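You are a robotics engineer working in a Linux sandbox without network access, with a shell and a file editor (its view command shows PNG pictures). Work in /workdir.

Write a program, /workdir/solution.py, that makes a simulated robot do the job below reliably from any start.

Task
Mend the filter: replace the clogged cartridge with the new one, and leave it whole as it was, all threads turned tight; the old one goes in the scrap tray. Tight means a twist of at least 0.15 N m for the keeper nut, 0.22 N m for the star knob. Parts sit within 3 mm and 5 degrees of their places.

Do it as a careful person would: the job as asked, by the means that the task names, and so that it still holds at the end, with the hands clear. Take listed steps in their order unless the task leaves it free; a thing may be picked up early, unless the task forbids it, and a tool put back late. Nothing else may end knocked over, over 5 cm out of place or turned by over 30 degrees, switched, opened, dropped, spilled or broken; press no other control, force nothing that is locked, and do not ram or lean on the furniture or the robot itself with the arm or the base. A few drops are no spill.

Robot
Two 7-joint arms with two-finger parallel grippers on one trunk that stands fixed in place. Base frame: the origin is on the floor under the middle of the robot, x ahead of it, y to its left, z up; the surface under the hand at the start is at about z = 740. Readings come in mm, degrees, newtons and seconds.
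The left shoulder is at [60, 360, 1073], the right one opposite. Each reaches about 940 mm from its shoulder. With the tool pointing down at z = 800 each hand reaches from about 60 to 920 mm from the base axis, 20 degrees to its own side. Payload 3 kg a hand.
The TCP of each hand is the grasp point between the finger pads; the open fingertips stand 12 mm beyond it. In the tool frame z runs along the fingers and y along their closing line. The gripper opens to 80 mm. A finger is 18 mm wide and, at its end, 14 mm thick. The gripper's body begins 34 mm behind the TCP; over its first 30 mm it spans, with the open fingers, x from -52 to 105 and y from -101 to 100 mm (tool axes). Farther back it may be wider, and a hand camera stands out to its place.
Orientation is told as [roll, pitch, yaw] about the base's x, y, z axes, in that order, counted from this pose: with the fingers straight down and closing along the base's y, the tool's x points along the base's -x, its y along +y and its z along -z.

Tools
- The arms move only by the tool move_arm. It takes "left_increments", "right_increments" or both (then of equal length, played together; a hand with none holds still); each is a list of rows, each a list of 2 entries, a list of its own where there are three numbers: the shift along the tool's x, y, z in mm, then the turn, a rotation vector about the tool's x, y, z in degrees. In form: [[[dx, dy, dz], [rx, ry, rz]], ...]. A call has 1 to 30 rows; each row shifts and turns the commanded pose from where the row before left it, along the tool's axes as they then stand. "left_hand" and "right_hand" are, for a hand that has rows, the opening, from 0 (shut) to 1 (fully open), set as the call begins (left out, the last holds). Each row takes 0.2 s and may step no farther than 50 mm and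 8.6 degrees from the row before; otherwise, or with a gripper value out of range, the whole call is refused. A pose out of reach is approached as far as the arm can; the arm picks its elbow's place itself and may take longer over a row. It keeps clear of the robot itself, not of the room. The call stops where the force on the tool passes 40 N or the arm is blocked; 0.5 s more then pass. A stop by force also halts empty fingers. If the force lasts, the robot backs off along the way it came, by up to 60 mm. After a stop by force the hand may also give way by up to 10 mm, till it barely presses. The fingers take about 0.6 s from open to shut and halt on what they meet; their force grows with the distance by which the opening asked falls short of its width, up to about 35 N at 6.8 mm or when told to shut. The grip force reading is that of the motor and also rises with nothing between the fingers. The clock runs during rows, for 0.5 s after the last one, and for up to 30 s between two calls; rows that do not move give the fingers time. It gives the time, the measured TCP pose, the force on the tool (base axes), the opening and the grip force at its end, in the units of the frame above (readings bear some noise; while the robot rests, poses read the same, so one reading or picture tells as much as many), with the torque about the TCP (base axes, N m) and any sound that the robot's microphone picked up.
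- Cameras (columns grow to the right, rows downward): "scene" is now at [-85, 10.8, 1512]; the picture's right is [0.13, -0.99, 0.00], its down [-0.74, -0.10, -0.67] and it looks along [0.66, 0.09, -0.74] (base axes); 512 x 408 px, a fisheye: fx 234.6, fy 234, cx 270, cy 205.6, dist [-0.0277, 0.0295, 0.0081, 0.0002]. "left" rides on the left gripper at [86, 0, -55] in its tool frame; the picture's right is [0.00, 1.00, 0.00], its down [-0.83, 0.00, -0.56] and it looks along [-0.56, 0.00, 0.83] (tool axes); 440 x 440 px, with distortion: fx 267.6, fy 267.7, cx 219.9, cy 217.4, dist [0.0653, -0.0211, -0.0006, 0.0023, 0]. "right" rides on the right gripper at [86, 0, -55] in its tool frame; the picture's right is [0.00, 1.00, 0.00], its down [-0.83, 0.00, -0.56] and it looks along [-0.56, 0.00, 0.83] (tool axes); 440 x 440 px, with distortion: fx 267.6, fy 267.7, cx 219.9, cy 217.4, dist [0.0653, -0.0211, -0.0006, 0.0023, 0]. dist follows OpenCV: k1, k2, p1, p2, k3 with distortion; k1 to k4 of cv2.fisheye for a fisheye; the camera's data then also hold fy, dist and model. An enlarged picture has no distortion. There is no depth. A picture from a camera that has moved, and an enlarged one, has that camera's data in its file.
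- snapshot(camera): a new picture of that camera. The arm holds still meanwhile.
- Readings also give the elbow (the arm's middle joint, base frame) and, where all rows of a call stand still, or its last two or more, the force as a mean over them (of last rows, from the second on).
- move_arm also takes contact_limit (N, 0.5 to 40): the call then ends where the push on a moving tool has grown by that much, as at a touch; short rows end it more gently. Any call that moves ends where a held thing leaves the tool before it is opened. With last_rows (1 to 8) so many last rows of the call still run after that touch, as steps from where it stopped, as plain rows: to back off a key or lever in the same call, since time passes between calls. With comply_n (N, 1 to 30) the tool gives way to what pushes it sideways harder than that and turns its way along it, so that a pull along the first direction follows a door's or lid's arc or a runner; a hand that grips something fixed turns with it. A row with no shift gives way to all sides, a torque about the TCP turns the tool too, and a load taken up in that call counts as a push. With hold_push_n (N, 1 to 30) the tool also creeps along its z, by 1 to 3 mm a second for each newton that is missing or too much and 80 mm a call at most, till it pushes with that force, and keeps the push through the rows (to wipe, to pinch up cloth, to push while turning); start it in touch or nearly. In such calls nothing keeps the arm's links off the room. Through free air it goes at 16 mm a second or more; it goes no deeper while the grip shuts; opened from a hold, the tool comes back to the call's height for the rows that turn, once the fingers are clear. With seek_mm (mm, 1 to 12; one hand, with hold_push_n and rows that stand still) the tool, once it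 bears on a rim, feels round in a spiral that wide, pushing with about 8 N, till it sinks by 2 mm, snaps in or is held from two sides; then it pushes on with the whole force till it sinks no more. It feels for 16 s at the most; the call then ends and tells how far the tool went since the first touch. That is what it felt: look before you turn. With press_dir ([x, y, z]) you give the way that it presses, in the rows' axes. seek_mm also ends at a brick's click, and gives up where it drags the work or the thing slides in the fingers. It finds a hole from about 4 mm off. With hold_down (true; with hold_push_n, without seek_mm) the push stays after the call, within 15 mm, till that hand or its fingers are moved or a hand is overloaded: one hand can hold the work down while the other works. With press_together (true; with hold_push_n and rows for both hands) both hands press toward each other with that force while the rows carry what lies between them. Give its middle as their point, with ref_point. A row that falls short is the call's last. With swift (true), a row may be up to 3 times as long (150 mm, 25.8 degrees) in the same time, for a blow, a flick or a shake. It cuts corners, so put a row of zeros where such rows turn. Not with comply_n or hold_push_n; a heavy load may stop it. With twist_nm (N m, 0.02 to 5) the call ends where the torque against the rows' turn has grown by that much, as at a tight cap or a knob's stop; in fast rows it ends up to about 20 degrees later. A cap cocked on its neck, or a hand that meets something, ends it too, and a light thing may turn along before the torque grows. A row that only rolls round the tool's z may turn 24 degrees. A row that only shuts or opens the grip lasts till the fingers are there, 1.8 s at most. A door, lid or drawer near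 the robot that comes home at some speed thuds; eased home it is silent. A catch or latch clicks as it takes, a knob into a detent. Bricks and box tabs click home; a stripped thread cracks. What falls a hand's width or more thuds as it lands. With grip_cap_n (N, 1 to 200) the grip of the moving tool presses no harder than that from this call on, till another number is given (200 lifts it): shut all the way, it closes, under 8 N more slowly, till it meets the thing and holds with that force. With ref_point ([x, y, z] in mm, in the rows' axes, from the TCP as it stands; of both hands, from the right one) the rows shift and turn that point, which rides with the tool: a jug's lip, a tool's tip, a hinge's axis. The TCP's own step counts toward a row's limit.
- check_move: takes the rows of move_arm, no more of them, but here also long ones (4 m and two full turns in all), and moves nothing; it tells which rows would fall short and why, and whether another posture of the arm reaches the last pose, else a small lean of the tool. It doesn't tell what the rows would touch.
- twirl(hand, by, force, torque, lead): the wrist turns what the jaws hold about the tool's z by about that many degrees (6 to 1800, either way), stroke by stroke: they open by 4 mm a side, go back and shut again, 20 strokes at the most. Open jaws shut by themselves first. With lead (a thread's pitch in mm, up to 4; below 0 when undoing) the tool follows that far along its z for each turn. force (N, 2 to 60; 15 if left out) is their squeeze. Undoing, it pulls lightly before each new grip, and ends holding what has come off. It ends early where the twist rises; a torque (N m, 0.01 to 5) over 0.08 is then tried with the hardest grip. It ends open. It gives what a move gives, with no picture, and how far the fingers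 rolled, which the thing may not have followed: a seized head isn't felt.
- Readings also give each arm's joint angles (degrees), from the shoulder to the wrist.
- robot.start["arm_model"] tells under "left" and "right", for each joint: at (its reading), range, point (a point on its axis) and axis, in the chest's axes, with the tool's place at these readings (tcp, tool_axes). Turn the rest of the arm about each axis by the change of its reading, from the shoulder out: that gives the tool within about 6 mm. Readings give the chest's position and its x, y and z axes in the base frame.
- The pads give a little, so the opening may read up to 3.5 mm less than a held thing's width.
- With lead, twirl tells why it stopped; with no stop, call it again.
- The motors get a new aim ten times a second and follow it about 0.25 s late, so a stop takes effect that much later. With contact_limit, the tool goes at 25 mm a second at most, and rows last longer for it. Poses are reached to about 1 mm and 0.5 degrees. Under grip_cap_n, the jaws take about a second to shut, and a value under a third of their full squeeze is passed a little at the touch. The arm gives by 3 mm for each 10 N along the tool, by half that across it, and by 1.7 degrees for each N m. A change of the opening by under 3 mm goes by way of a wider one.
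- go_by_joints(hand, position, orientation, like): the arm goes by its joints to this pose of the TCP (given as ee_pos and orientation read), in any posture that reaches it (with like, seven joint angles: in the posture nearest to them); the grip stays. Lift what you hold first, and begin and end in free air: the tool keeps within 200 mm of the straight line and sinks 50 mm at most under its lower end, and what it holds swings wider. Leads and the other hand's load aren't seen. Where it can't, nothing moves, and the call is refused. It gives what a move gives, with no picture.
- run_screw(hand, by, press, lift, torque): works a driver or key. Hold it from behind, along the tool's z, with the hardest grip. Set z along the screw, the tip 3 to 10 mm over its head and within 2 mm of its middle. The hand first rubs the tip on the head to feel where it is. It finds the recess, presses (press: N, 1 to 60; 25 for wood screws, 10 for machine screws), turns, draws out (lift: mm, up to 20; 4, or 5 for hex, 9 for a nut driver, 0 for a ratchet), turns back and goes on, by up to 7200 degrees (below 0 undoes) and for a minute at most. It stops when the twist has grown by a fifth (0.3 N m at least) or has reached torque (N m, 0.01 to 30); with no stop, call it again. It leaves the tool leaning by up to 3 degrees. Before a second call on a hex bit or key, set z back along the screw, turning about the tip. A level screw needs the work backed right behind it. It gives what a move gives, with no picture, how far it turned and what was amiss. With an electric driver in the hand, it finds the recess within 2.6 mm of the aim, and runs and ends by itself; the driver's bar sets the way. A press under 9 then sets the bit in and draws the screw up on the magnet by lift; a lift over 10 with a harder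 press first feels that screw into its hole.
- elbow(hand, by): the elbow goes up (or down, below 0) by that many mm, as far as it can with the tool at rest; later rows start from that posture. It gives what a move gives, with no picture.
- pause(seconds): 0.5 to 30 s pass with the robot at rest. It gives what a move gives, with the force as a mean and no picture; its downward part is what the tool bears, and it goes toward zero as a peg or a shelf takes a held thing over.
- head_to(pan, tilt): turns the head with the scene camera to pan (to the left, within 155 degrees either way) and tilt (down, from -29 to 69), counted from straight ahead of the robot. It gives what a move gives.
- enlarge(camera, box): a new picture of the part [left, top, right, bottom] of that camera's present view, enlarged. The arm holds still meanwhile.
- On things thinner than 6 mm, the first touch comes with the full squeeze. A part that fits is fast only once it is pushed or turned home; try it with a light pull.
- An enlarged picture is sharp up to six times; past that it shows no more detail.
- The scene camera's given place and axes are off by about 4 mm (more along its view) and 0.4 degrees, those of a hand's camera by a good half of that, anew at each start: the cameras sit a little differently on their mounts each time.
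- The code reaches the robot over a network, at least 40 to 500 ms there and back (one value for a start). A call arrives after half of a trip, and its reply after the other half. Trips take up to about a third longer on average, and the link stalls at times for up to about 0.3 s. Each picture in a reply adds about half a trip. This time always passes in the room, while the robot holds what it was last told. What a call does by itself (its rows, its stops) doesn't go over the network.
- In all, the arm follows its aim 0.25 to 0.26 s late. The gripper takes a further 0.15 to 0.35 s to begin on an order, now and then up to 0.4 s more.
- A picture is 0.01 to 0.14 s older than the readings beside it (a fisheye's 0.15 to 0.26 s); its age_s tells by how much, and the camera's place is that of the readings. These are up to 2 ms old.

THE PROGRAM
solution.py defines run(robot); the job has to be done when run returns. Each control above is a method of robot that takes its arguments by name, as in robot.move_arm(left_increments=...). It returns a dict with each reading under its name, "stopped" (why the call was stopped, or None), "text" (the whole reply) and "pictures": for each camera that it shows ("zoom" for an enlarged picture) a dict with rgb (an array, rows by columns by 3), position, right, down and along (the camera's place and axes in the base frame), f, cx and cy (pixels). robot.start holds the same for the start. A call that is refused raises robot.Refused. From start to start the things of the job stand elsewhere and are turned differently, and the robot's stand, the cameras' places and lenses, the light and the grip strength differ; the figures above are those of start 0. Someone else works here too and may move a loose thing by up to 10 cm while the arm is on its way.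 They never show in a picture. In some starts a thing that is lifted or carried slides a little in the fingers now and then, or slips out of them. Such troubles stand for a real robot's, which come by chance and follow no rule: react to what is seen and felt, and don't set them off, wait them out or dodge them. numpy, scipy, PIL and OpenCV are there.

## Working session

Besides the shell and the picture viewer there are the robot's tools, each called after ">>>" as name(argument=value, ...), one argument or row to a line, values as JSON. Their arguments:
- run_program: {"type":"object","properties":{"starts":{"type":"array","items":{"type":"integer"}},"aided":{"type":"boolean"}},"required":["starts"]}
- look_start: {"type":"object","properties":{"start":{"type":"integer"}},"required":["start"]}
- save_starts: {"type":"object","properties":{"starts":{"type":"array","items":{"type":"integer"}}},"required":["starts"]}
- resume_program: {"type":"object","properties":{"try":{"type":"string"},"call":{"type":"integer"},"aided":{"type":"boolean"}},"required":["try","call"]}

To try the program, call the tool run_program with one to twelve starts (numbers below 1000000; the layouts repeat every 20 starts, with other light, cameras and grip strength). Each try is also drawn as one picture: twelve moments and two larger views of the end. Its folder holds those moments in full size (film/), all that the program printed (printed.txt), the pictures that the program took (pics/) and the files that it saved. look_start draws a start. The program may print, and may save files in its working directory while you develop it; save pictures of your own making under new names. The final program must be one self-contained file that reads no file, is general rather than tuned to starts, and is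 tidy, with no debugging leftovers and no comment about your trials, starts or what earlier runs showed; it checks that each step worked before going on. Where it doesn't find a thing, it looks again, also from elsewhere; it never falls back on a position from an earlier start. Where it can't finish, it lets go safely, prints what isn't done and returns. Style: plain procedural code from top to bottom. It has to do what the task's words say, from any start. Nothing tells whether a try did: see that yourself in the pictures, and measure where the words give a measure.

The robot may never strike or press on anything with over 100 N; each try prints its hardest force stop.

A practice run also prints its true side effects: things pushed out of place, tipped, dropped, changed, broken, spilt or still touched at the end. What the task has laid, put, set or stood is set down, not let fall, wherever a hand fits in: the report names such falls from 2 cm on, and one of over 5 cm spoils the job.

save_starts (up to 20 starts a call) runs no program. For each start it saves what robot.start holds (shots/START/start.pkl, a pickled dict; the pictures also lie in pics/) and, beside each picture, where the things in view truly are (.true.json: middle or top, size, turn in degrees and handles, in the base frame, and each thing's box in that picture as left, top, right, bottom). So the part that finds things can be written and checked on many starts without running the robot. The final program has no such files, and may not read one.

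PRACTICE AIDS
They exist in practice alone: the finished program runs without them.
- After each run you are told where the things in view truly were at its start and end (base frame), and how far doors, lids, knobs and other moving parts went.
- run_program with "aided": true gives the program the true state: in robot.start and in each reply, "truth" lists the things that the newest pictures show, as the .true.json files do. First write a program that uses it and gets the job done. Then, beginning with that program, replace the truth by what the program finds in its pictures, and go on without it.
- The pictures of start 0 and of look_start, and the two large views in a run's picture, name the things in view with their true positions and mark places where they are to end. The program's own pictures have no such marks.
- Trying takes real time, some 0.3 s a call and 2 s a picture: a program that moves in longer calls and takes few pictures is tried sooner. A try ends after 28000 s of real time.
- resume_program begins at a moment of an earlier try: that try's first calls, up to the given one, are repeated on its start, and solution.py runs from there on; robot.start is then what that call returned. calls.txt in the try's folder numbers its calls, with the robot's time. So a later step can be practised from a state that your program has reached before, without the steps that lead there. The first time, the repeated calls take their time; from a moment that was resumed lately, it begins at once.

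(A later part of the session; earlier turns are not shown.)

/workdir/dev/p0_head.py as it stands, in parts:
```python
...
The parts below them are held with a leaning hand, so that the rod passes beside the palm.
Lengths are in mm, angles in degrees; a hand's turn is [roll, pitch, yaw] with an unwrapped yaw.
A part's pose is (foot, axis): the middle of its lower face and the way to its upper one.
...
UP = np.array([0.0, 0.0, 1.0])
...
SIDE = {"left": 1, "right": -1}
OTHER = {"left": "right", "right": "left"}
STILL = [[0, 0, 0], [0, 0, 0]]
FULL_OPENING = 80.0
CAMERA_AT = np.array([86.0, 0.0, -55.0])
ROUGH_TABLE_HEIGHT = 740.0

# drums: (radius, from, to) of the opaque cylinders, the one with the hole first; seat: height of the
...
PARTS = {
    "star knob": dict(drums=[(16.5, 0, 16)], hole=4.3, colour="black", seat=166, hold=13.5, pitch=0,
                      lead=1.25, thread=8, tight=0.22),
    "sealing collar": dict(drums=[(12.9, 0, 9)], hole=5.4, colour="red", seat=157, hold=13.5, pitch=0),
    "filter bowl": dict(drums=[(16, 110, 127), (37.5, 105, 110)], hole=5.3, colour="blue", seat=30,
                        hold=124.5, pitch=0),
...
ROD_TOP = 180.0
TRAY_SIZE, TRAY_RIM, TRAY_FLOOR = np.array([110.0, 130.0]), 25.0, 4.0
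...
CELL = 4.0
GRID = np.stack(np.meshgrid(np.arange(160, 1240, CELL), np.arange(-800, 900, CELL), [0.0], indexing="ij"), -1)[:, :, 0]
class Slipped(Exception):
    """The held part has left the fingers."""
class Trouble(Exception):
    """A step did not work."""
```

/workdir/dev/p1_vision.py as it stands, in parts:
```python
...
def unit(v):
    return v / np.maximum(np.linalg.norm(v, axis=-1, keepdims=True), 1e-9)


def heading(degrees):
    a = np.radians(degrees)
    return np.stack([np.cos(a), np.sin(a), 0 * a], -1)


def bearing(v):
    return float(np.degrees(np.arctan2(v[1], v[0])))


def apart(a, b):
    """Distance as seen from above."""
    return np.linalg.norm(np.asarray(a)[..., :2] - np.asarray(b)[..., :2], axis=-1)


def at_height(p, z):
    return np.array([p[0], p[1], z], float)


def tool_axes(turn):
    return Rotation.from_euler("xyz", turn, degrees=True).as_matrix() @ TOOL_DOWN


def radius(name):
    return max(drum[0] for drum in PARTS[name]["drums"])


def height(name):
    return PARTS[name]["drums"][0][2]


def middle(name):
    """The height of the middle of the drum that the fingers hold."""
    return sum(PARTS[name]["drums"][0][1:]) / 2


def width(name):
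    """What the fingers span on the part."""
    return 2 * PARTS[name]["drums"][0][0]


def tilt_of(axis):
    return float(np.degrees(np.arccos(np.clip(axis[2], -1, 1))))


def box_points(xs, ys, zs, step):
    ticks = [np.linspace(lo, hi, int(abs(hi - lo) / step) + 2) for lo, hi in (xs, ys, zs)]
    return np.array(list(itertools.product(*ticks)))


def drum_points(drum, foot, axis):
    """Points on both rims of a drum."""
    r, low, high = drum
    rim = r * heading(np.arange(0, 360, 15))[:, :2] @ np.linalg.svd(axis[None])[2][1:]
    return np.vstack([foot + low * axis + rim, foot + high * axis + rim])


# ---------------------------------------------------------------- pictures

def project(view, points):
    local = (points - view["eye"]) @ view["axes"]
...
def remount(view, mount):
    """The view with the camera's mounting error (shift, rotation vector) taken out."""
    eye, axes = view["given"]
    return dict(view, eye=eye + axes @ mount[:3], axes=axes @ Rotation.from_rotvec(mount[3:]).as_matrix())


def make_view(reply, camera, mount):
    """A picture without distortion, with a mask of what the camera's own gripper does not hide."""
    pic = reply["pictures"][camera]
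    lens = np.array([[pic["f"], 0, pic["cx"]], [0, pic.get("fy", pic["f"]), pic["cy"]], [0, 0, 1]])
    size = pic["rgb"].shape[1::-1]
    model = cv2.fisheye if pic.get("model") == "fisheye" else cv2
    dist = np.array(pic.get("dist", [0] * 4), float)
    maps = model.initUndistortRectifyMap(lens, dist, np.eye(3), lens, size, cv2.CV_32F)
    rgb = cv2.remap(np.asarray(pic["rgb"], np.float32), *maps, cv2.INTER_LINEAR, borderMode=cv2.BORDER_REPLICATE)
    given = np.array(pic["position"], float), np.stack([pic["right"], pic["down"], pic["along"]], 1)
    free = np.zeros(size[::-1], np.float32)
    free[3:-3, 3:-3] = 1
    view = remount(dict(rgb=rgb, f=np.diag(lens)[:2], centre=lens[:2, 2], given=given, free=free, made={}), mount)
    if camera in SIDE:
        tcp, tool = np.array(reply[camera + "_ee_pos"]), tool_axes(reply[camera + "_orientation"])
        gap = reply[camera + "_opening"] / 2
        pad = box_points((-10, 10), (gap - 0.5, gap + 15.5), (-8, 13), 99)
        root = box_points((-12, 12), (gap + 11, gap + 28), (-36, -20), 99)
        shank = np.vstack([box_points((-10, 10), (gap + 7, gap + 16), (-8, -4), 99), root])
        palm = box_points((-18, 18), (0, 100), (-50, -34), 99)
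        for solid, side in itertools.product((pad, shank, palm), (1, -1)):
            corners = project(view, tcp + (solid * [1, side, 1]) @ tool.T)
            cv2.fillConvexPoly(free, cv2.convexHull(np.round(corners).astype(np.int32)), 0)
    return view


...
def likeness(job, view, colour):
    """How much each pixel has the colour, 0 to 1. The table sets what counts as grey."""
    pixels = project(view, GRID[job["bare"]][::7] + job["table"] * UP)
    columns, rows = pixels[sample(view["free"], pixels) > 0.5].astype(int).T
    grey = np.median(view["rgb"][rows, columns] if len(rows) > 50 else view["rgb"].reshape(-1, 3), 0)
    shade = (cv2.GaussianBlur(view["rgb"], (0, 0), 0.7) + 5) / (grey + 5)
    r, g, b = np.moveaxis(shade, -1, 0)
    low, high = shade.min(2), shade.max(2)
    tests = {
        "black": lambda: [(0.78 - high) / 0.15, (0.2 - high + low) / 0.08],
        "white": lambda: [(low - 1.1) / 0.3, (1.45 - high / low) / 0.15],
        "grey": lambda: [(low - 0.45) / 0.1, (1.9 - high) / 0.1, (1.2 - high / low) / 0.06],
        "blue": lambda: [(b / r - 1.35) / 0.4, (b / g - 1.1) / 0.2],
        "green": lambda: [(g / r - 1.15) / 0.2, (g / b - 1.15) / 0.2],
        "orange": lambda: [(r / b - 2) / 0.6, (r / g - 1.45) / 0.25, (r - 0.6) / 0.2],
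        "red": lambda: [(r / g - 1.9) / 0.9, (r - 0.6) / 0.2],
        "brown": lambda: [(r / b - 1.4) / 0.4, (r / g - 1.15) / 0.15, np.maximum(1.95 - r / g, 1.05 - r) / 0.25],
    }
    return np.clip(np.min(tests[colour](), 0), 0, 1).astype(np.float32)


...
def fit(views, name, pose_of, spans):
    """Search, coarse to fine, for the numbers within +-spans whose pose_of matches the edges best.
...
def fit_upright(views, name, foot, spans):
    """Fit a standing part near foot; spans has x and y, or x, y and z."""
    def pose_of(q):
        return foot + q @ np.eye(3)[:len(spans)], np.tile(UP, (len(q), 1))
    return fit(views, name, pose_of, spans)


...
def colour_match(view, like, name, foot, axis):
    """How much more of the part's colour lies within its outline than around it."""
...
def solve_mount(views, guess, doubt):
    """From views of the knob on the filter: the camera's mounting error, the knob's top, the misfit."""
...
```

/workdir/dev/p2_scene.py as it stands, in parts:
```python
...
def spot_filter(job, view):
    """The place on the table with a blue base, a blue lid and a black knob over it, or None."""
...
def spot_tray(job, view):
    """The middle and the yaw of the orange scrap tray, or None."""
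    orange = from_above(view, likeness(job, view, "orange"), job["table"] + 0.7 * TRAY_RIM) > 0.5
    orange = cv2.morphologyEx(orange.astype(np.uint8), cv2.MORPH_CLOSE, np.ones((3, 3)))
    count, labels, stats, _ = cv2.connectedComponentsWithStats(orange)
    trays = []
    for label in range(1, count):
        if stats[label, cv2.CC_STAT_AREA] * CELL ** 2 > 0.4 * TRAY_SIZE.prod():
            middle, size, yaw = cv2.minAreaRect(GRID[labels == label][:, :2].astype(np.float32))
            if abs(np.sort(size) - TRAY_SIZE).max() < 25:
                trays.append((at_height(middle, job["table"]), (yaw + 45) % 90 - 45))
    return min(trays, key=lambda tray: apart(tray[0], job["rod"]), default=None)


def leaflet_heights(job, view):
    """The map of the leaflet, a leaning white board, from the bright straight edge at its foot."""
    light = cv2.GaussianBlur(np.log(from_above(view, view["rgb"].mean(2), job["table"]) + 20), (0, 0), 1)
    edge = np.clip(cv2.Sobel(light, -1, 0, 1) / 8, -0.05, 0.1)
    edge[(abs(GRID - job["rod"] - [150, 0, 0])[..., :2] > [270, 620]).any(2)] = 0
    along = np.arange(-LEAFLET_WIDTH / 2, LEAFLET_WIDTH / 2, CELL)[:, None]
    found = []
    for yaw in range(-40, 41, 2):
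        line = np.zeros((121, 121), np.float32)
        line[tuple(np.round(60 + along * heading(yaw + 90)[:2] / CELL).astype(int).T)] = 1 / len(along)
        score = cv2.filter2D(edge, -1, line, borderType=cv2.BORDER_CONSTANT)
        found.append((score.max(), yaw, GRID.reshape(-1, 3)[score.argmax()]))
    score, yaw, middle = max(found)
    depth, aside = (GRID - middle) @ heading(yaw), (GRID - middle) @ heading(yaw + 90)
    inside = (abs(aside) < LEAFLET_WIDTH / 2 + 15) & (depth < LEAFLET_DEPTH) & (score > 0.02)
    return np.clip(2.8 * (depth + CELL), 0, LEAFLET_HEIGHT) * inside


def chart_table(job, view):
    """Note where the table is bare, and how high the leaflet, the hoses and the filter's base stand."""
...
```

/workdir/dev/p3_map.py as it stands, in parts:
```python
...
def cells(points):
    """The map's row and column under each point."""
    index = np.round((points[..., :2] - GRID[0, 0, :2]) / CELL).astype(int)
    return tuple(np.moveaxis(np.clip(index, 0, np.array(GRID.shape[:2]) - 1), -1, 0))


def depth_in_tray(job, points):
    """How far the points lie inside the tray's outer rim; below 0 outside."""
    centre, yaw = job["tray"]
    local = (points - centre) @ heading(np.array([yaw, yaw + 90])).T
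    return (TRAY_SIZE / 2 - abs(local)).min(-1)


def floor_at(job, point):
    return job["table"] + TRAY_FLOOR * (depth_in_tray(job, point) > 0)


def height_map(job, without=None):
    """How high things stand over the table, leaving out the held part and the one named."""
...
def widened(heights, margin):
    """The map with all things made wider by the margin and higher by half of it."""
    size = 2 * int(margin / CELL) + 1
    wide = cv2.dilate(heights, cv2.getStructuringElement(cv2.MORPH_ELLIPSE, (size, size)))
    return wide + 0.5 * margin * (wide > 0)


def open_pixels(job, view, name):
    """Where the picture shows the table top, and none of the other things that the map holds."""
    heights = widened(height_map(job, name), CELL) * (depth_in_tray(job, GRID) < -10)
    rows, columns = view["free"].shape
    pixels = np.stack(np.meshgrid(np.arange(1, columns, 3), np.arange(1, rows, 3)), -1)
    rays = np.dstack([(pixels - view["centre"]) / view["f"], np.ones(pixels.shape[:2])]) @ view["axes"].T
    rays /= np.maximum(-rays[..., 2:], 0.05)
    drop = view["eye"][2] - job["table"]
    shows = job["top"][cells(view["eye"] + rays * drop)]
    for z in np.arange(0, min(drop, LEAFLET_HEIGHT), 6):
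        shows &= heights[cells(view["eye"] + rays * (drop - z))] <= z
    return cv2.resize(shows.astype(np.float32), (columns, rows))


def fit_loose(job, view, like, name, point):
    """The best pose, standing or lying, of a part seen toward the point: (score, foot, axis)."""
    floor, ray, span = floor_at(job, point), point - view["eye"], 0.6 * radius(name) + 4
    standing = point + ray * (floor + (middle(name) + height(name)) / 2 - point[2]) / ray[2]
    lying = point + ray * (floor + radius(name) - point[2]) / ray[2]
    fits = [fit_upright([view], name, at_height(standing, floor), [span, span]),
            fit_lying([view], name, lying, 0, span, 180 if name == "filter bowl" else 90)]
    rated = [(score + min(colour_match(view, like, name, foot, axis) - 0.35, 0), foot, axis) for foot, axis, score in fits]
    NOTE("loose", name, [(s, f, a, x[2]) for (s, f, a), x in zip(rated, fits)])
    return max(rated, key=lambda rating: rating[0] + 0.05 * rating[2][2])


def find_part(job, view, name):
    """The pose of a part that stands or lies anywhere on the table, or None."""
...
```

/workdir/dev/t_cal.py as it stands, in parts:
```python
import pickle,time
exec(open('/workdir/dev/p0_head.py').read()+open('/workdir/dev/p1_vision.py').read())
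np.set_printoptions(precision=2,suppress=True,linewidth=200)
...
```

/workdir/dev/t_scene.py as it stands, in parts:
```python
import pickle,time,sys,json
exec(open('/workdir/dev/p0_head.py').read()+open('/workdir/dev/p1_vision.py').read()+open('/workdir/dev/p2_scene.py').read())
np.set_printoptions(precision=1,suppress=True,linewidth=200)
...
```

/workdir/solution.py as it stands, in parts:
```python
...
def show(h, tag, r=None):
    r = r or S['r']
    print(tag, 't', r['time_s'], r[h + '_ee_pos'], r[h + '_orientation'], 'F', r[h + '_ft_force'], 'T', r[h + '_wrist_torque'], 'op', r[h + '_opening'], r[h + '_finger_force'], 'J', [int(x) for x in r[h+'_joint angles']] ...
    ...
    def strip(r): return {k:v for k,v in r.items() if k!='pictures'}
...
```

View /workdir/pics/a.png

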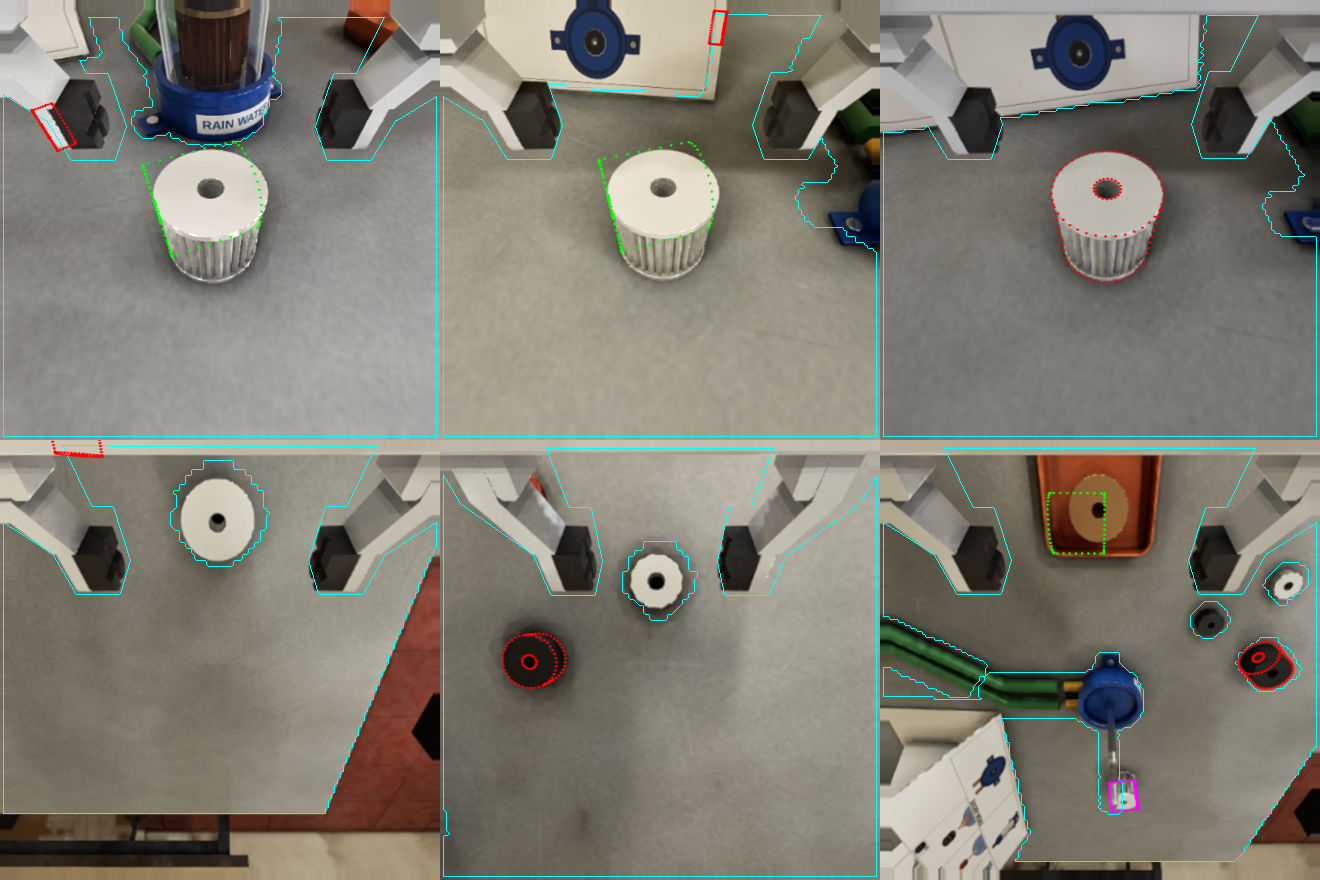

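```bash
cd /workdir; python3 - <<'E'
s=open('/workdir/dev/p1_vision.py').read()
s=s.replace("palm = box_points((-18, 18), (0, 100), (-50, -34), 99)","palm = box_points((-18, 20), (0, 100), (-50, -32), 99)")
s=s.replace('"black": lambda: [(0.78 - high) / 0.15,','"black": lambda: [(0.72 - high) / 0.3,')
s=s.replace("np.maximum(1.95 - r / g, 1.05 - r) / 0.25","np.maximum(2 - r / g, 0.8 - r) / 0.25")
s=s.replace("    free[3:-3, 3:-3] = 1\n","    free[2:-2, 2:-2] = 1\n")
open('/workdir/dev/p1_vision.py','w').write(s)
s=open('/workdir/dev/p3_map.py').read()
s=s.replace("0.6 * radius(name) + 4","radius(name) + 3").replace("foot, axis) - 0.35, 0)","foot, axis) - 0.3, 0)")
s=s.replace("widened(height_map(job, name), CELL)","widened(height_map(job, name), 2 * CELL)")
s=s.replace("    return cv2.resize(shows.astype(np.float32), (columns, rows))","    return cv2.resize(shows.astype(np.float32), (columns, rows)) * cv2.erode(view[\"free\"], np.ones((9, 9)))")
open('/workdir/dev/p3_map.py','w').write(s)
E
python3 dev/t_find.py | grep -v "^[0-9]*/[a-z0-9_]* new ca ok [0-9/ ]*$"
```

```text
/bowl2 star k MISS 13/30 10/26; sealin MISS 18/46 17/37; filter ok 68/68 29/29; new ca MISS 25/31 21/26
/collar2 star k ok 55/55 19/32; sealin ok 71/71 40/40; new ca MISS 
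/knob star k ok 65/65 45/45; new ca MISS 
/nuttop star k ok 56/75 26/45; sealin MISS ; filter MISS ; new ca ok 69/69 48/48
/carb2 star k ok 61/61 58/58; filter MISS ; keeper MISS -3/17 -6/20; carbon ok 75/75 38/38; new ca MISS 22/22 14/16
/nut2 star k ok 58/63 43/43; sealin MISS ; filter MISS ; keeper ok 81/81 38/38; new ca MISS 2/20 -9/17
/old3 star k ok 77/77 56/56; filter MISS ; keeper ok 70/70 48/48; carbon ok 78/78 52/52; clogge ok 84/84 20/42; new ca MISS 42/50 38/50
/old0 star k MISS 19/34 9/29; filter MISS ; keeper MISS 7/22 6/22; carbon MISS 7/31 -15/16; new ca ok 61/61 49/49
/new3 star k MISS ; filter MISS ; carbon MISS ; clogge MISS ; new ca ok 89/89 37/37
/near0_0 keeper WRONG 58/74 -17/25; new ca ok 77/77 47/47
```

```bash
cd /workdir; sed -i 's|"black": lambda: \[(0.72 - high) / 0.3, (0.2 - high + low) / 0.08\]|"black": lambda: [(0.85 - high) / 0.45, (0.26 - high + low) / 0.1]|' dev/p1_vision.py
cat > dev/p4_arms.py <<'E'


# ---------------------------------------------------------------- moving a hand

def act(job, control, **arguments):
    """Call a control of the robot, keep its readings, and notice when the held part is gone."""
    reply = getattr(job["robot"], control)(**arguments)
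    job["readings"].update(reply)
    held = job["held"]
    if held and (reading(job, held["hand"], "opening") < held["span"] - 7 or "left the tool" in str(reply["stopped"])):
        job["last seen"][held["name"]] = held_pose(job)[0]
        job["held"] = None
        raise Slipped(f"the {held['name']} slipped out of the fingers")
    return reply


def reading(job, hand, what):
    return np.array(job["readings"][f"{hand}_{what}"], float)


def hand_pose(job, hand):
    pose = np.r_[reading(job, hand, "ee_pos"), reading(job, hand, "orientation")]
    pose[5] += 360 * np.round((job["yaw"][hand] - pose[5]) / 360)
    return pose


def held_pose(job, pose=None):
    """The pose of the held part, with the hand as it stands or at the given pose."""
    held = job["held"]
    pose = hand_pose(job, held["hand"]) if pose is None else pose
    return pose[:3] + tool_axes(pose[3:]) @ held["foot"], tool_axes(pose[3:]) @ held["axis"]


def raised(pose, by):
    return pose + by * np.eye(6)[2]


def shoulder(hand):
    return SHOULDER * [1, SIDE[hand], 1]


def in_reach(hand, pose, spare=0):
    """Whether the arm spans the way from the shoulder to the wrist, which sits off the tool's axis."""
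    along = tool_axes(pose[3:])[:, 2]
    way = pose[:3] - WRIST_BACK * along - shoulder(hand)
    return np.hypot(np.linalg.norm(np.cross(way, along)) - WRIST_ASIDE, way @ along) < ARM_SPAN - spare


def hand_shape(opening):
    """Points on the fingers, the palm, the box and the camera on it, and the last link, in tool axes."""
    gap = opening / 2
    finger = np.vstack([box_points((-9, 9), (gap, gap + 14), (-6, 12), 7),
                        box_points((-11, 11), (gap + 10, gap + 28), (-35, -18), 12)])
    link = np.vstack([45 * heading(np.arange(0, 360, 20)) - z * UP for z in range(108, 210, 20)])
    return np.vstack([finger, finger * [1, -1, 1], box_points((-17, 17), (-102, 102), (-105, -35), 18),
                      box_points((-52.5, -31), (-15, 15), (-81, -46), 12),
                      box_points((70, 108), (-13, 13), (-82, -70), 14), box_points((75, 89), (-13, 13), (-58, -49), 14),
                      box_points((26, 70), (-10, 10), (-88, -69), 20), link])


def hand_points(hand, pose, shape):
    """The shape at the pose, with the underside of the wrist and of the forearm's end."""
    axes = tool_axes(pose[3:])
    wrist = pose[:3] - WRIST_BACK * axes[:, 2]
    inward = unit(at_height(shoulder(hand) - wrist, 0))
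    ring = heading(np.arange(0, 360, 20))
    cap = np.vstack([70 * ring - 15 * UP, 45 * ring - 55 * UP, 15 * ring[::3] - 68 * UP])
    return np.vstack([pose[:3] + shape @ axes.T] + [wrist + way * inward + cap for way in (0, 85, 170)])


def rows_along(stations):
    rows = []
    for here, there in zip(stations, stations[1:]):
        axes = tool_axes(here[3:])
        turn = Rotation.from_matrix(axes.T @ tool_axes(there[3:])).as_rotvec(degrees=True)
        rows.append([((there[:3] - here[:3]) @ axes).tolist(), turn.tolist()])
    return rows


def eased(rows):
    """Shares of a way that would take so many rows at full speed, with a gentle start and end."""
    shares = np.r_[0.35, 0.75, np.ones(max(0, int(np.ceil(rows - 2.3)))), 0.7, 0.35, 0.15]
    return shares / shares.sum() if rows > 1 else np.array([0.7, 0.3])


def play(job, hand, rows, opening=None, **limits):
    """Run the rows; tells whether one of the limits ended them."""
    grip = {} if opening is None else {hand + "_hand": float(min(opening / FULL_OPENING, 1))}
    for first in range(0, len(rows), 30):
        reply = act(job, "move_arm", **{hand + "_increments": rows[first:first + 30]}, **grip, **limits)
        if "out of reach" in reply["text"] or (reply["stopped"] and not limits):
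            raise Trouble(f"the {hand} arm did not get through: {reply['stopped'] or 'out of reach'}")
        if reply["stopped"]:
            return True
    return False


def follow(job, hand, path, speed=TRAVEL_SPEED, **options):
    """Go through the poses of the path, from where the hand stands."""
    path = np.vstack([hand_pose(job, hand), path])
    steps = np.diff(path, axis=0)
    rows = np.maximum(np.linalg.norm(steps[:, :3], axis=1) / (0.2 * speed), np.linalg.norm(steps[:, 3:], axis=1) / 7.5)
    marks = np.r_[0, np.cumsum(rows + 1e-6)]
    ticks = np.r_[0, np.cumsum(eased(marks[-1]))] * marks[-1]
    job["yaw"][hand] = (path[0, 5] + path[-1, 5]) / 2
    return play(job, hand, rows_along(np.stack([np.interp(ticks, marks, c) for c in path.T], 1)), **options)


def settle(job, hand, aim, within=0.7):
    """Take out what a move has left of its error."""
    for _ in range(3):
        miss = hand_pose(job, hand) - aim
        if np.linalg.norm(miss * [1, 1, 0.5, 0.6, 0.6, 0.2]) < within:
            return
        follow(job, hand, aim, SLOW_SPEED)


def route(job, hand, aim):
    """Legs that lead to the aim: straight up, across over all that the map holds, and straight down."""
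    now = hand_pose(job, hand)
    path = np.linspace(now, aim, int(np.linalg.norm((aim - now) / [20, 20, 60, 8, 8, 8])) + 3)
    shape, held = hand_shape(FULL_OPENING), job["held"]
    if held:
        shape = np.vstack([shape, hull_points(held["name"], held["foot"], held["axis"]), held["foot"]])
    heights = job["table"] + np.maximum(widened(height_map(job), 20), 15)
    for station in path:
        points = hand_points(hand, station, shape)
        station[2] += max(0, (heights[cells(points)] - points[:, 2]).max())
    for _ in range(200):
        path[1:-1, 2] = np.maximum(path[1:-1, 2], (path[:-2, 2] + path[2:, 2]) / 2)
    return [path[:1]] * int(path[0, 2] > now[2] + 1) + [path[1:]] + [aim[None]] * int(path[-1, 2] > aim[2] + 1)


def passable(job, hand, path):
    """Whether the arm says that it can follow the path."""
    path = path[np.unique(np.linspace(0, len(path) - 1, 16).round().astype(int))]
    rows = rows_along(np.vstack([hand_pose(job, hand), path]))
    return "fall short" not in job["robot"].check_move(**{hand + "_increments": rows})["text"]


def travel(job, hand, aim, opening=None):
    """Bring the hand to the aim, with the other one out of the way; tells whether there is a way."""
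    if job["busy"] == OTHER[hand]:
        retire(job, OTHER[hand])
    legs = route(job, hand, aim)
    if not passable(job, hand, np.vstack(legs)):
        return False
    job["busy"] = hand
    for leg in legs:
        follow(job, hand, leg, CARRY_SPEED if job["held"] else TRAVEL_SPEED, opening=opening if len(leg) > 1 else None)
    return True


def go(job, hand, aim, opening=None):
    if not travel(job, hand, aim, opening):
        raise Trouble(f"the {hand} arm has no way to {aim[:3].round()}")


def rest_pose(hand):
    return np.r_[shoulder(hand) + [370, 90 * SIDE[hand], 60], 0, 0, 0]


def retire(job, hand):
    """Take an empty hand out of the way."""
    rest = rest_pose(hand)
    if not travel(job, hand, rest):
        follow(job, hand, raised(hand_pose(job, hand), max(job["table"] + 280 - hand_pose(job, hand)[2], 0)))
        act(job, "go_by_joints", hand=hand, position=rest[:3].tolist(), orientation=rest[3:].tolist(),
            like=job["robot"].start[hand + "_joint angles"])
        job["yaw"][hand] = 0
    job["busy"] = None


def ranked(job, options, without=None, least_room=1):
    """The options (dicts with cost, hand, aim and opening) that are in reach and have room, best first."""
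    heights = height_map(job, without)
    maps = [job["table"] + 0.5 + widened(heights, margin) for margin in (4, 12, 28)]
    shapes = {opening: hand_shape(opening) for opening in {option["opening"] for option in options}}
    kept = []
    for option in options:
        if in_reach(option["hand"], option["aim"]):
            points = hand_points(option["hand"], option["aim"], shapes[option["opening"]])
            under = cells(points)
            room = sum(bool((points[:, 2] > tops[under]).all()) for tops in maps)
            if room >= least_room:
                kept.append(dict(option, cost=option["cost"] + (3 - room) ** 2))
    return sorted(kept, key=lambda option: option["cost"])


def take_up(job, options, lift=lambda option: 0):
    """Travel to the first option that has a way, staying lift over its aim; gives that option or None."""
    for option in options[:6] + options[6:60:4]:
        opening = None if job["held"] else option["opening"]
        if travel(job, option["hand"], raised(option["aim"], lift(option)), opening):
            if lift(option) == 0 or passable(job, option["hand"], option["aim"][None]):
                return option
    return None


def let_go(job, hand, opening):
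    """Open the fingers; a hand that leans far also backs away, to take its camera off the rod."""
    job["held"] = None
    play(job, hand, [STILL, STILL], opening)
    now = hand_pose(job, hand)
    if now[4] > 55 and apart(now, job["rod"]) < 10:
        follow(job, hand, now + np.r_[BACK_OFF * heading(now[5]), 0, 0, 0], SLOW_SPEED)


# ---------------------------------------------------------------- looking

def look(job, camera):
    return make_view(act(job, "snapshot", camera=camera), camera, job["mount"][camera])


def viewpoint(point, turn, distance):
    """The hand's pose from which its camera sees the point at a slant."""
    sight = 0.56 * heading(turn[2]) * (1 if turn[1] < 20 else -1) - 0.83 * UP
    return np.r_[point - distance * sight - tool_axes(turn) @ CAMERA_AT, turn]


def look_at(job, point, distance, hands=SIDE):
    """A view of the point from whichever of the hands gets one most easily, or None."""
    heights, options = job["table"] + widened(height_map(job), 12), []
    for hand in hands:
        now, ahead = hand_pose(job, hand), bearing(point - shoulder(hand))
        turns = [[0, 0, ahead + aside] for aside in (0, -40, 40, -80, 80)] + [[0, max(now[4], 0), now[5]]]
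        for turn, more in itertools.product(turns, (0, 60, 120)):
            aim = viewpoint(point, turn, distance + more)
            line = point + np.arange(120, 260, 15)[:, None] * unit(aim[:3] + tool_axes(turn) @ CAMERA_AT - point)
            hidden = (line[:, 2] < heights[cells(line)]).any()
            cost = np.linalg.norm((aim - now) / [200, 200, 200, 60, 60, 60]) + more / 30 + 8 * hidden
            options.append(dict(cost=cost + 2 * (hand != job["busy"]), hand=hand, aim=aim, opening=FULL_OPENING))
    option = take_up(job, ranked(job, options, least_room=3))
    return option and look(job, option["hand"])


def seat(job, name):
    return job["rod"] + PARTS[name]["seat"] * UP


def is_on_rod(job, name):
    return apart(job["where"][name][0], job["rod"]) < 1


def look_on_rod(job, name):
    """See whether the part is on the rod, and note at what height."""
    job["where"].pop(name, None)
    lowest, highest = seat(job, name), job["rod"] + (ROD_TOP - 3 - PARTS[name]["drums"][-1][1]) * UP
    view = look_at(job, lowest + height(name) * UP, 200, [job["worker"][name]])
    if view is None:
        raise Trouble("no hand can look at the filter")
    foot, _, score = fit([view], name, lambda q: ((lowest + highest) / 2 + q * UP, np.tile(UP, (len(q), 1))),
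                         [(highest[2] - lowest[2]) / 2 + 4])
    foot, _, score = fit_upright([view], name, foot, [1, 1, 1])
    match = colour_match(view, likeness(job, view, PARTS[name]["colour"]), name, foot, UP)
    NOTE("rod", name, [(match, foot, UP, score)])
    if score > 0.3 and match > 0.15:
        job["where"][name] = at_height(lowest, max(foot[2], lowest[2])), UP
    return name in job["where"]


def locate(job, name):
    """Find a part whose place is not known: where it was last seen first, then all over the table."""
    if name in job["where"]:
        return
    last = at_height(job["last seen"][name], job["table"])
    if apart(last, job["rod"]) < 30 and look_on_rod(job, name):
        return
    places = [job["rod"] + [x, y, 0] for x in (-250, -60, 140) for y in (-460, -170, 170, 460)]
    places += [job["rod"] + [-200, 0, 0], job["rod"] + [300, -250, 0]]
    visits = [(last, SIDE)] + [(place, SIDE) for place in sorted(places, key=lambda place: apart(place, last))]
    visits[3:3] = [(job["rod"], [hand]) for hand in SIDE]
    for place, hands in visits:
        view = look_at(job, place, 340, hands)
        found = view and find_part(job, view, name)
        if found:
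            job["where"][name] = found
            if look_again(job, name, look_at(job, found[0] + middle(name) * found[1], 180)):
                return
    raise Trouble(f"the {name} is not to be found")


def look_again(job, name, view):
    """Bring a loose part's pose up to date from the view; tells whether it shows there."""
    foot, axis = job["where"].pop(name)
    job["last seen"][name] = foot + (middle(name) + (height(name) - middle(name)) * axis[2] / 2) * axis
    if view:
        score, *found = fit_loose(job, view, likeness(job, view, PARTS[name]["colour"]), name, job["last seen"][name])
        found = found if score > 0.52 else find_part(job, view, name) or (found if score > 0.42 else None)
        if found:
            job["where"][name] = tuple(found)
    return name in job["where"]


def look_in_hand(job):
    """Measure how the held part sits between the fingers now: it may have slid or swung there."""
    held = job["held"]
    view, name = look(job, held["hand"]), held["name"]
    pose, (foot, axis) = hand_pose(job, held["hand"]), held_pose(job)
    axes, top = tool_axes(pose[3:]), foot + height(name) * axis

    def pose_of(q):
        swung = Rotation.from_rotvec(2 * q[:, 3:] * axes[:, 1], degrees=True).apply(axis)
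        return top + q[:, :3] @ axes.T - height(name) * swung, swung

    straight, swung = (fit([view], name, pose_of, spans) for spans in ([12, 0.6, 12, 0], [12, 0, 12, 14]))
    NOTE("hand", name, [(0, *x) for x in ((foot, axis, 0), straight, swung)])
    foot, axis, score = swung if swung[2] > straight[2] + 0.06 else straight
    if score > 0.3:
        held.update(foot=(foot - pose[:3]) @ axes, axis=axis @ axes)


def look_for_tray(job):
    """Note where the tray stands; tells whether that is somewhere new."""
    tray = spot_tray(job, look(job, "scene"))
    NOTE("tray", tray)
    moved = tray is not None and apart(tray[0], job["tray"][0]) > 10
    if moved:
        job["tray"] = tray
    return moved


# ---------------------------------------------------------------- getting ready

def survey(job):
    """Find the filter and the tray with the scene camera; gives the view in which they show."""
    for hand in SIDE:
        follow(job, hand, rest_pose(hand), opening=FULL_OPENING)
    for pan, tilt in ((0, 46), (20, 46), (-20, 46), (0, 34), (0, 60)):
        act(job, "head_to", pan=pan, tilt=tilt)
        act(job, "pause", seconds=0.5)
        view = look(job, "scene")
        job["rod"] = spot_filter(job, view)
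        job["tray"] = None if job["rod"] is None else spot_tray(job, view)
        if job["tray"]:
            return view
    raise Trouble("the filter or the scrap tray is not in sight")


def place_filter(job, rod, scene):
    """Take the rod's foot as measured, and draw the map anew from the scene view, shifted to agree."""
    job["mount"]["scene"][:3] += (rod - job["rod"]) @ scene["axes"]
    job["rod"], job["table"] = rod, rod[2]
    scene = remount(scene, job["mount"]["scene"])
    chart_table(job, scene)
    job["tray"] = spot_tray(job, scene) or job["tray"]
    job["where"] = {name: (seat(job, name), UP) for name in PARTS if name != "new cartridge"}


def views_from(job, hand, aims):
    views = []
    for aim in aims:
        if in_reach(hand, aim, 5) and travel(job, hand, aim):
            views.append(look(job, hand))
    return views


def calibrate(job, scene):
    """Measure the filter's place and the mounting errors of both hand cameras on the star knob."""
    far = "right" if apart(job["rod"], shoulder("right")) > apart(job["rod"], shoulder("left")) - 1 else "left"
    knob_top = (PARTS["star knob"]["seat"] + height("star knob")) * UP
    views = {}
    for hand in (far, OTHER[far]):
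        ahead, side = bearing(job["rod"] - shoulder(hand)), SIDE[hand]
        turns = [[0, 0, ahead], [0, 43, 110 * side]]
        views[hand] = views_from(job, hand, [viewpoint(job["rod"] + knob_top, turn, 260) for turn in turns])
        if hand == far:
            foot, _, score = fit_upright(views[hand], "filter bowl", seat(job, "filter bowl"), [30, 30, 24])
            NOTE("rough", "filter bowl", [(0, foot, UP, score)])
            if score < 0.25:
                raise Trouble("the hand camera does not see the filter")
            place_filter(job, foot - PARTS["filter bowl"]["seat"] * UP, scene)
        turns = [[0, 43, 120 * side], [0, 43, 85 * side]] + [[0, 0, ahead + side * by] for by in (90, 0, -90, -180)]
        views[hand] += views_from(job, hand, [np.r_[job["rod"] + knob_top + 32 * UP, turn] for turn in turns])
    top, doubt = job["rod"] + knob_top, 10
    for hand in (OTHER[far], far):
        job["mount"][hand], top, misfit = solve_mount(views[hand], top, doubt)
        NOTE("mount", hand, len(views[hand]), job["mount"][hand] * [1, 1, 1, 57, 57, 57], top, misfit)
        doubt = 0.15
        if misfit > 1:
            raise Trouble(f"the {hand} camera's views of the star knob do not agree")
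    place_filter(job, top - knob_top, scene)


def share_work(job):
    """The hand on the tray's side takes the lower parts; the other one the upper, if it reaches them."""
    lower = "right" if job["tray"][0][1] < job["rod"][1] else "left"
    highest = np.r_[job["rod"] + (ROD_TOP + 20 + PARTS["filter bowl"]["hold"]) * UP, 0, 0, 0]
    upper = OTHER[lower] if in_reach(OTHER[lower], highest) else lower
    job["worker"] = {name: lower if part["pitch"] else upper for name, part in PARTS.items()}
    job["last seen"]["new cartridge"] = job["rod"] + [-30, -200 * SIDE[lower], 0]
E
cat > dev/p5_job.py <<'E'


# ---------------------------------------------------------------- picking up and setting down

def any_yaws(hand, place, among=range(0, 360, 15)):
    """(cost, yaw) for those ways of reading the yaws that the wrist may be able to take."""
    ahead = bearing(place - shoulder(hand))
    yaws = [yaw % 360 + lap for yaw in among for lap in (-360, 0)]
    return [(abs(yaw - ahead) / 90, yaw) for yaw in yaws if -200 < SIDE[hand] * (yaw - ahead) < 175]


def working_grasps(job, name, foot):
    """The grasps of a standing part with which it can be put on the rod."""
    part, hand = PARTS[name], job["worker"][name]
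    best = 97 * SIDE[hand] if part["pitch"] else bearing(foot - shoulder(hand))
    turns = np.arange(-32, 50, 8) * -SIDE[hand] if part["pitch"] else np.arange(-90, 91, 15)
    return [dict(cost=abs(by) / 60, hand=hand, aim=np.r_[foot + part["hold"] * UP, 0, part["pitch"], best + by],
                 span=width(name), opening=width(name) + 24) for by in turns]


def any_grasps(job, name):
    """All grasps of a loose part. One on its side is best taken at a slant, from which it can be stood up."""
    (foot, axis), grasps = job["where"][name], []
    hold = max(0.7 * height(name), PARTS[name]["drums"][0][1] + 17)
    for hand in SIDE:
        if tilt_of(axis) < 1:
            grasps += [(cost + abs(pitch) / 15, hand, foot + hold * UP, pitch, yaw, width(name))
                       for cost, yaw in any_yaws(hand, foot) for pitch in (0, 25, -25)]
            continue
        centre = foot + middle(name) * axis
        centre[2] = max(centre[2], floor_at(job, centre) + 17)
        for cost, yaw in any_yaws(hand, foot, bearing(axis) + np.array([0, 180])):
            grasps.append((cost + 8, hand, centre, 0, yaw, width(name)))
            for pitch in (50, -35, -27):
                back = heading(yaw) * np.sign(pitch)
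                if name != "filter bowl" or back @ axis > 0:
                    outward = back @ unit(centre - shoulder(hand))
                    grasps.append((cost + outward, hand, centre + (hold - middle(name)) * back, pitch, yaw, width(name)))
        if height(name) < FULL_OPENING - 20:
            grasps += [(cost + 9, hand, centre + radius(name) / 3 * UP, 0, yaw, height(name))
                       for cost, yaw in any_yaws(hand, foot, bearing(axis) + np.array([90, 270]))]
    return [dict(cost=cost + apart(place, shoulder(hand)) / 200 + (spare < 20), hand=hand,
                 aim=np.r_[place, 0, pitch, yaw], span=span, opening=span + spare)
            for cost, hand, place, pitch, yaw, span in grasps for spare in (24, 10)]


def close_on(job, hand, name, span):
    """Shut the fingers on the part and note how it sits in them."""
    play(job, hand, [STILL, STILL], 0)
    foot, axis = job["where"].pop(name)
    job["last seen"][name] = foot
    if abs(reading(job, hand, "opening") - span + 1) > 4:
        raise Trouble(f"the fingers did not get the {name}")
    pose = hand_pose(job, hand)
    axes = tool_axes(pose[3:])
    centre, axis = (foot + middle(name) * axis - pose[:3]) @ axes * [1, 0, 1], axis @ axes
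    axis = unit(axis * ([1, 0, 1] if abs(axis[1]) < 0.7 else [0, 1, 0]))
    if axis[2] > 0 and name != "filter bowl":
        axis = -axis
    job["held"] = dict(name=name, hand=hand, span=span, foot=centre - middle(name) * axis, axis=axis)


def pick_up(job, name, working):
    """Lift a loose part, with a last look from just over it. Tells whether there is such a grasp."""
    def lift(option):
        lowest = hand_points(option["hand"], option["aim"], hand_shape(option["opening"]))[:, 2].min()
        return hull_points(name, foot, axis)[:, 2].max() + 14 - lowest

    for _ in range(6):
        locate(job, name)
        foot, axis = job["where"][name]
        if working and tilt_of(axis) > 1:
            return False
        grasp = take_up(job, ranked(job, working_grasps(job, name, foot) if working else any_grasps(job, name), name), lift)
        if grasp is None:
            return False
        hand = grasp["hand"]
        if not look_again(job, name, look(job, hand)):
            continue
        new_foot, new_axis = job["where"][name]
        shift = new_foot - foot + middle(name) * (new_axis - axis)
        if np.linalg.norm(shift) > 5 or abs(new_axis @ axis) < np.cos(np.radians(5)):
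            continue
        aim = grasp["aim"] + np.r_[shift, 0, 0, 0]
        settle(job, hand, raised(aim, lift(grasp)), 1.5)
        if follow(job, hand, aim, FEEL_SPEED, contact_limit=5) and hand_pose(job, hand)[2] > aim[2] + 3:
            job["where"].pop(name)
            continue
        close_on(job, hand, name, grasp["span"])
        follow(job, hand, raised(hand_pose(job, hand), 25), SLOW_SPEED)
        return True
    raise Trouble(f"the hand could not get round the {name}")


def upright_pitch(job):
    """The hand's pitch at which the held part stands upright."""
    axis = job["held"]["axis"]
    return float(np.degrees(np.arctan2(axis[0], -axis[2]))) if abs(axis[1]) < 0.7 else 90.0


def resting_aim(job, spot, pitch, yaw):
    """The hand's pose at which the held part rests on the spot."""
    aim = np.array([0, 0, 0, 0, pitch, yaw], float)
    points = hull_points(job["held"]["name"], *held_pose(job, aim))
    return aim + np.r_[spot - at_height(points.mean(0), points[:, 2].min()), 0, 0, 0]


def placings(job, spot):
    """Ways to stand the held part on the spot or, if its grasp allows none, to lay it there handily."""
    held, pitch, options = job["held"], upright_pitch(job), []
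    hand, now = held["hand"], hand_pose(job, held["hand"])
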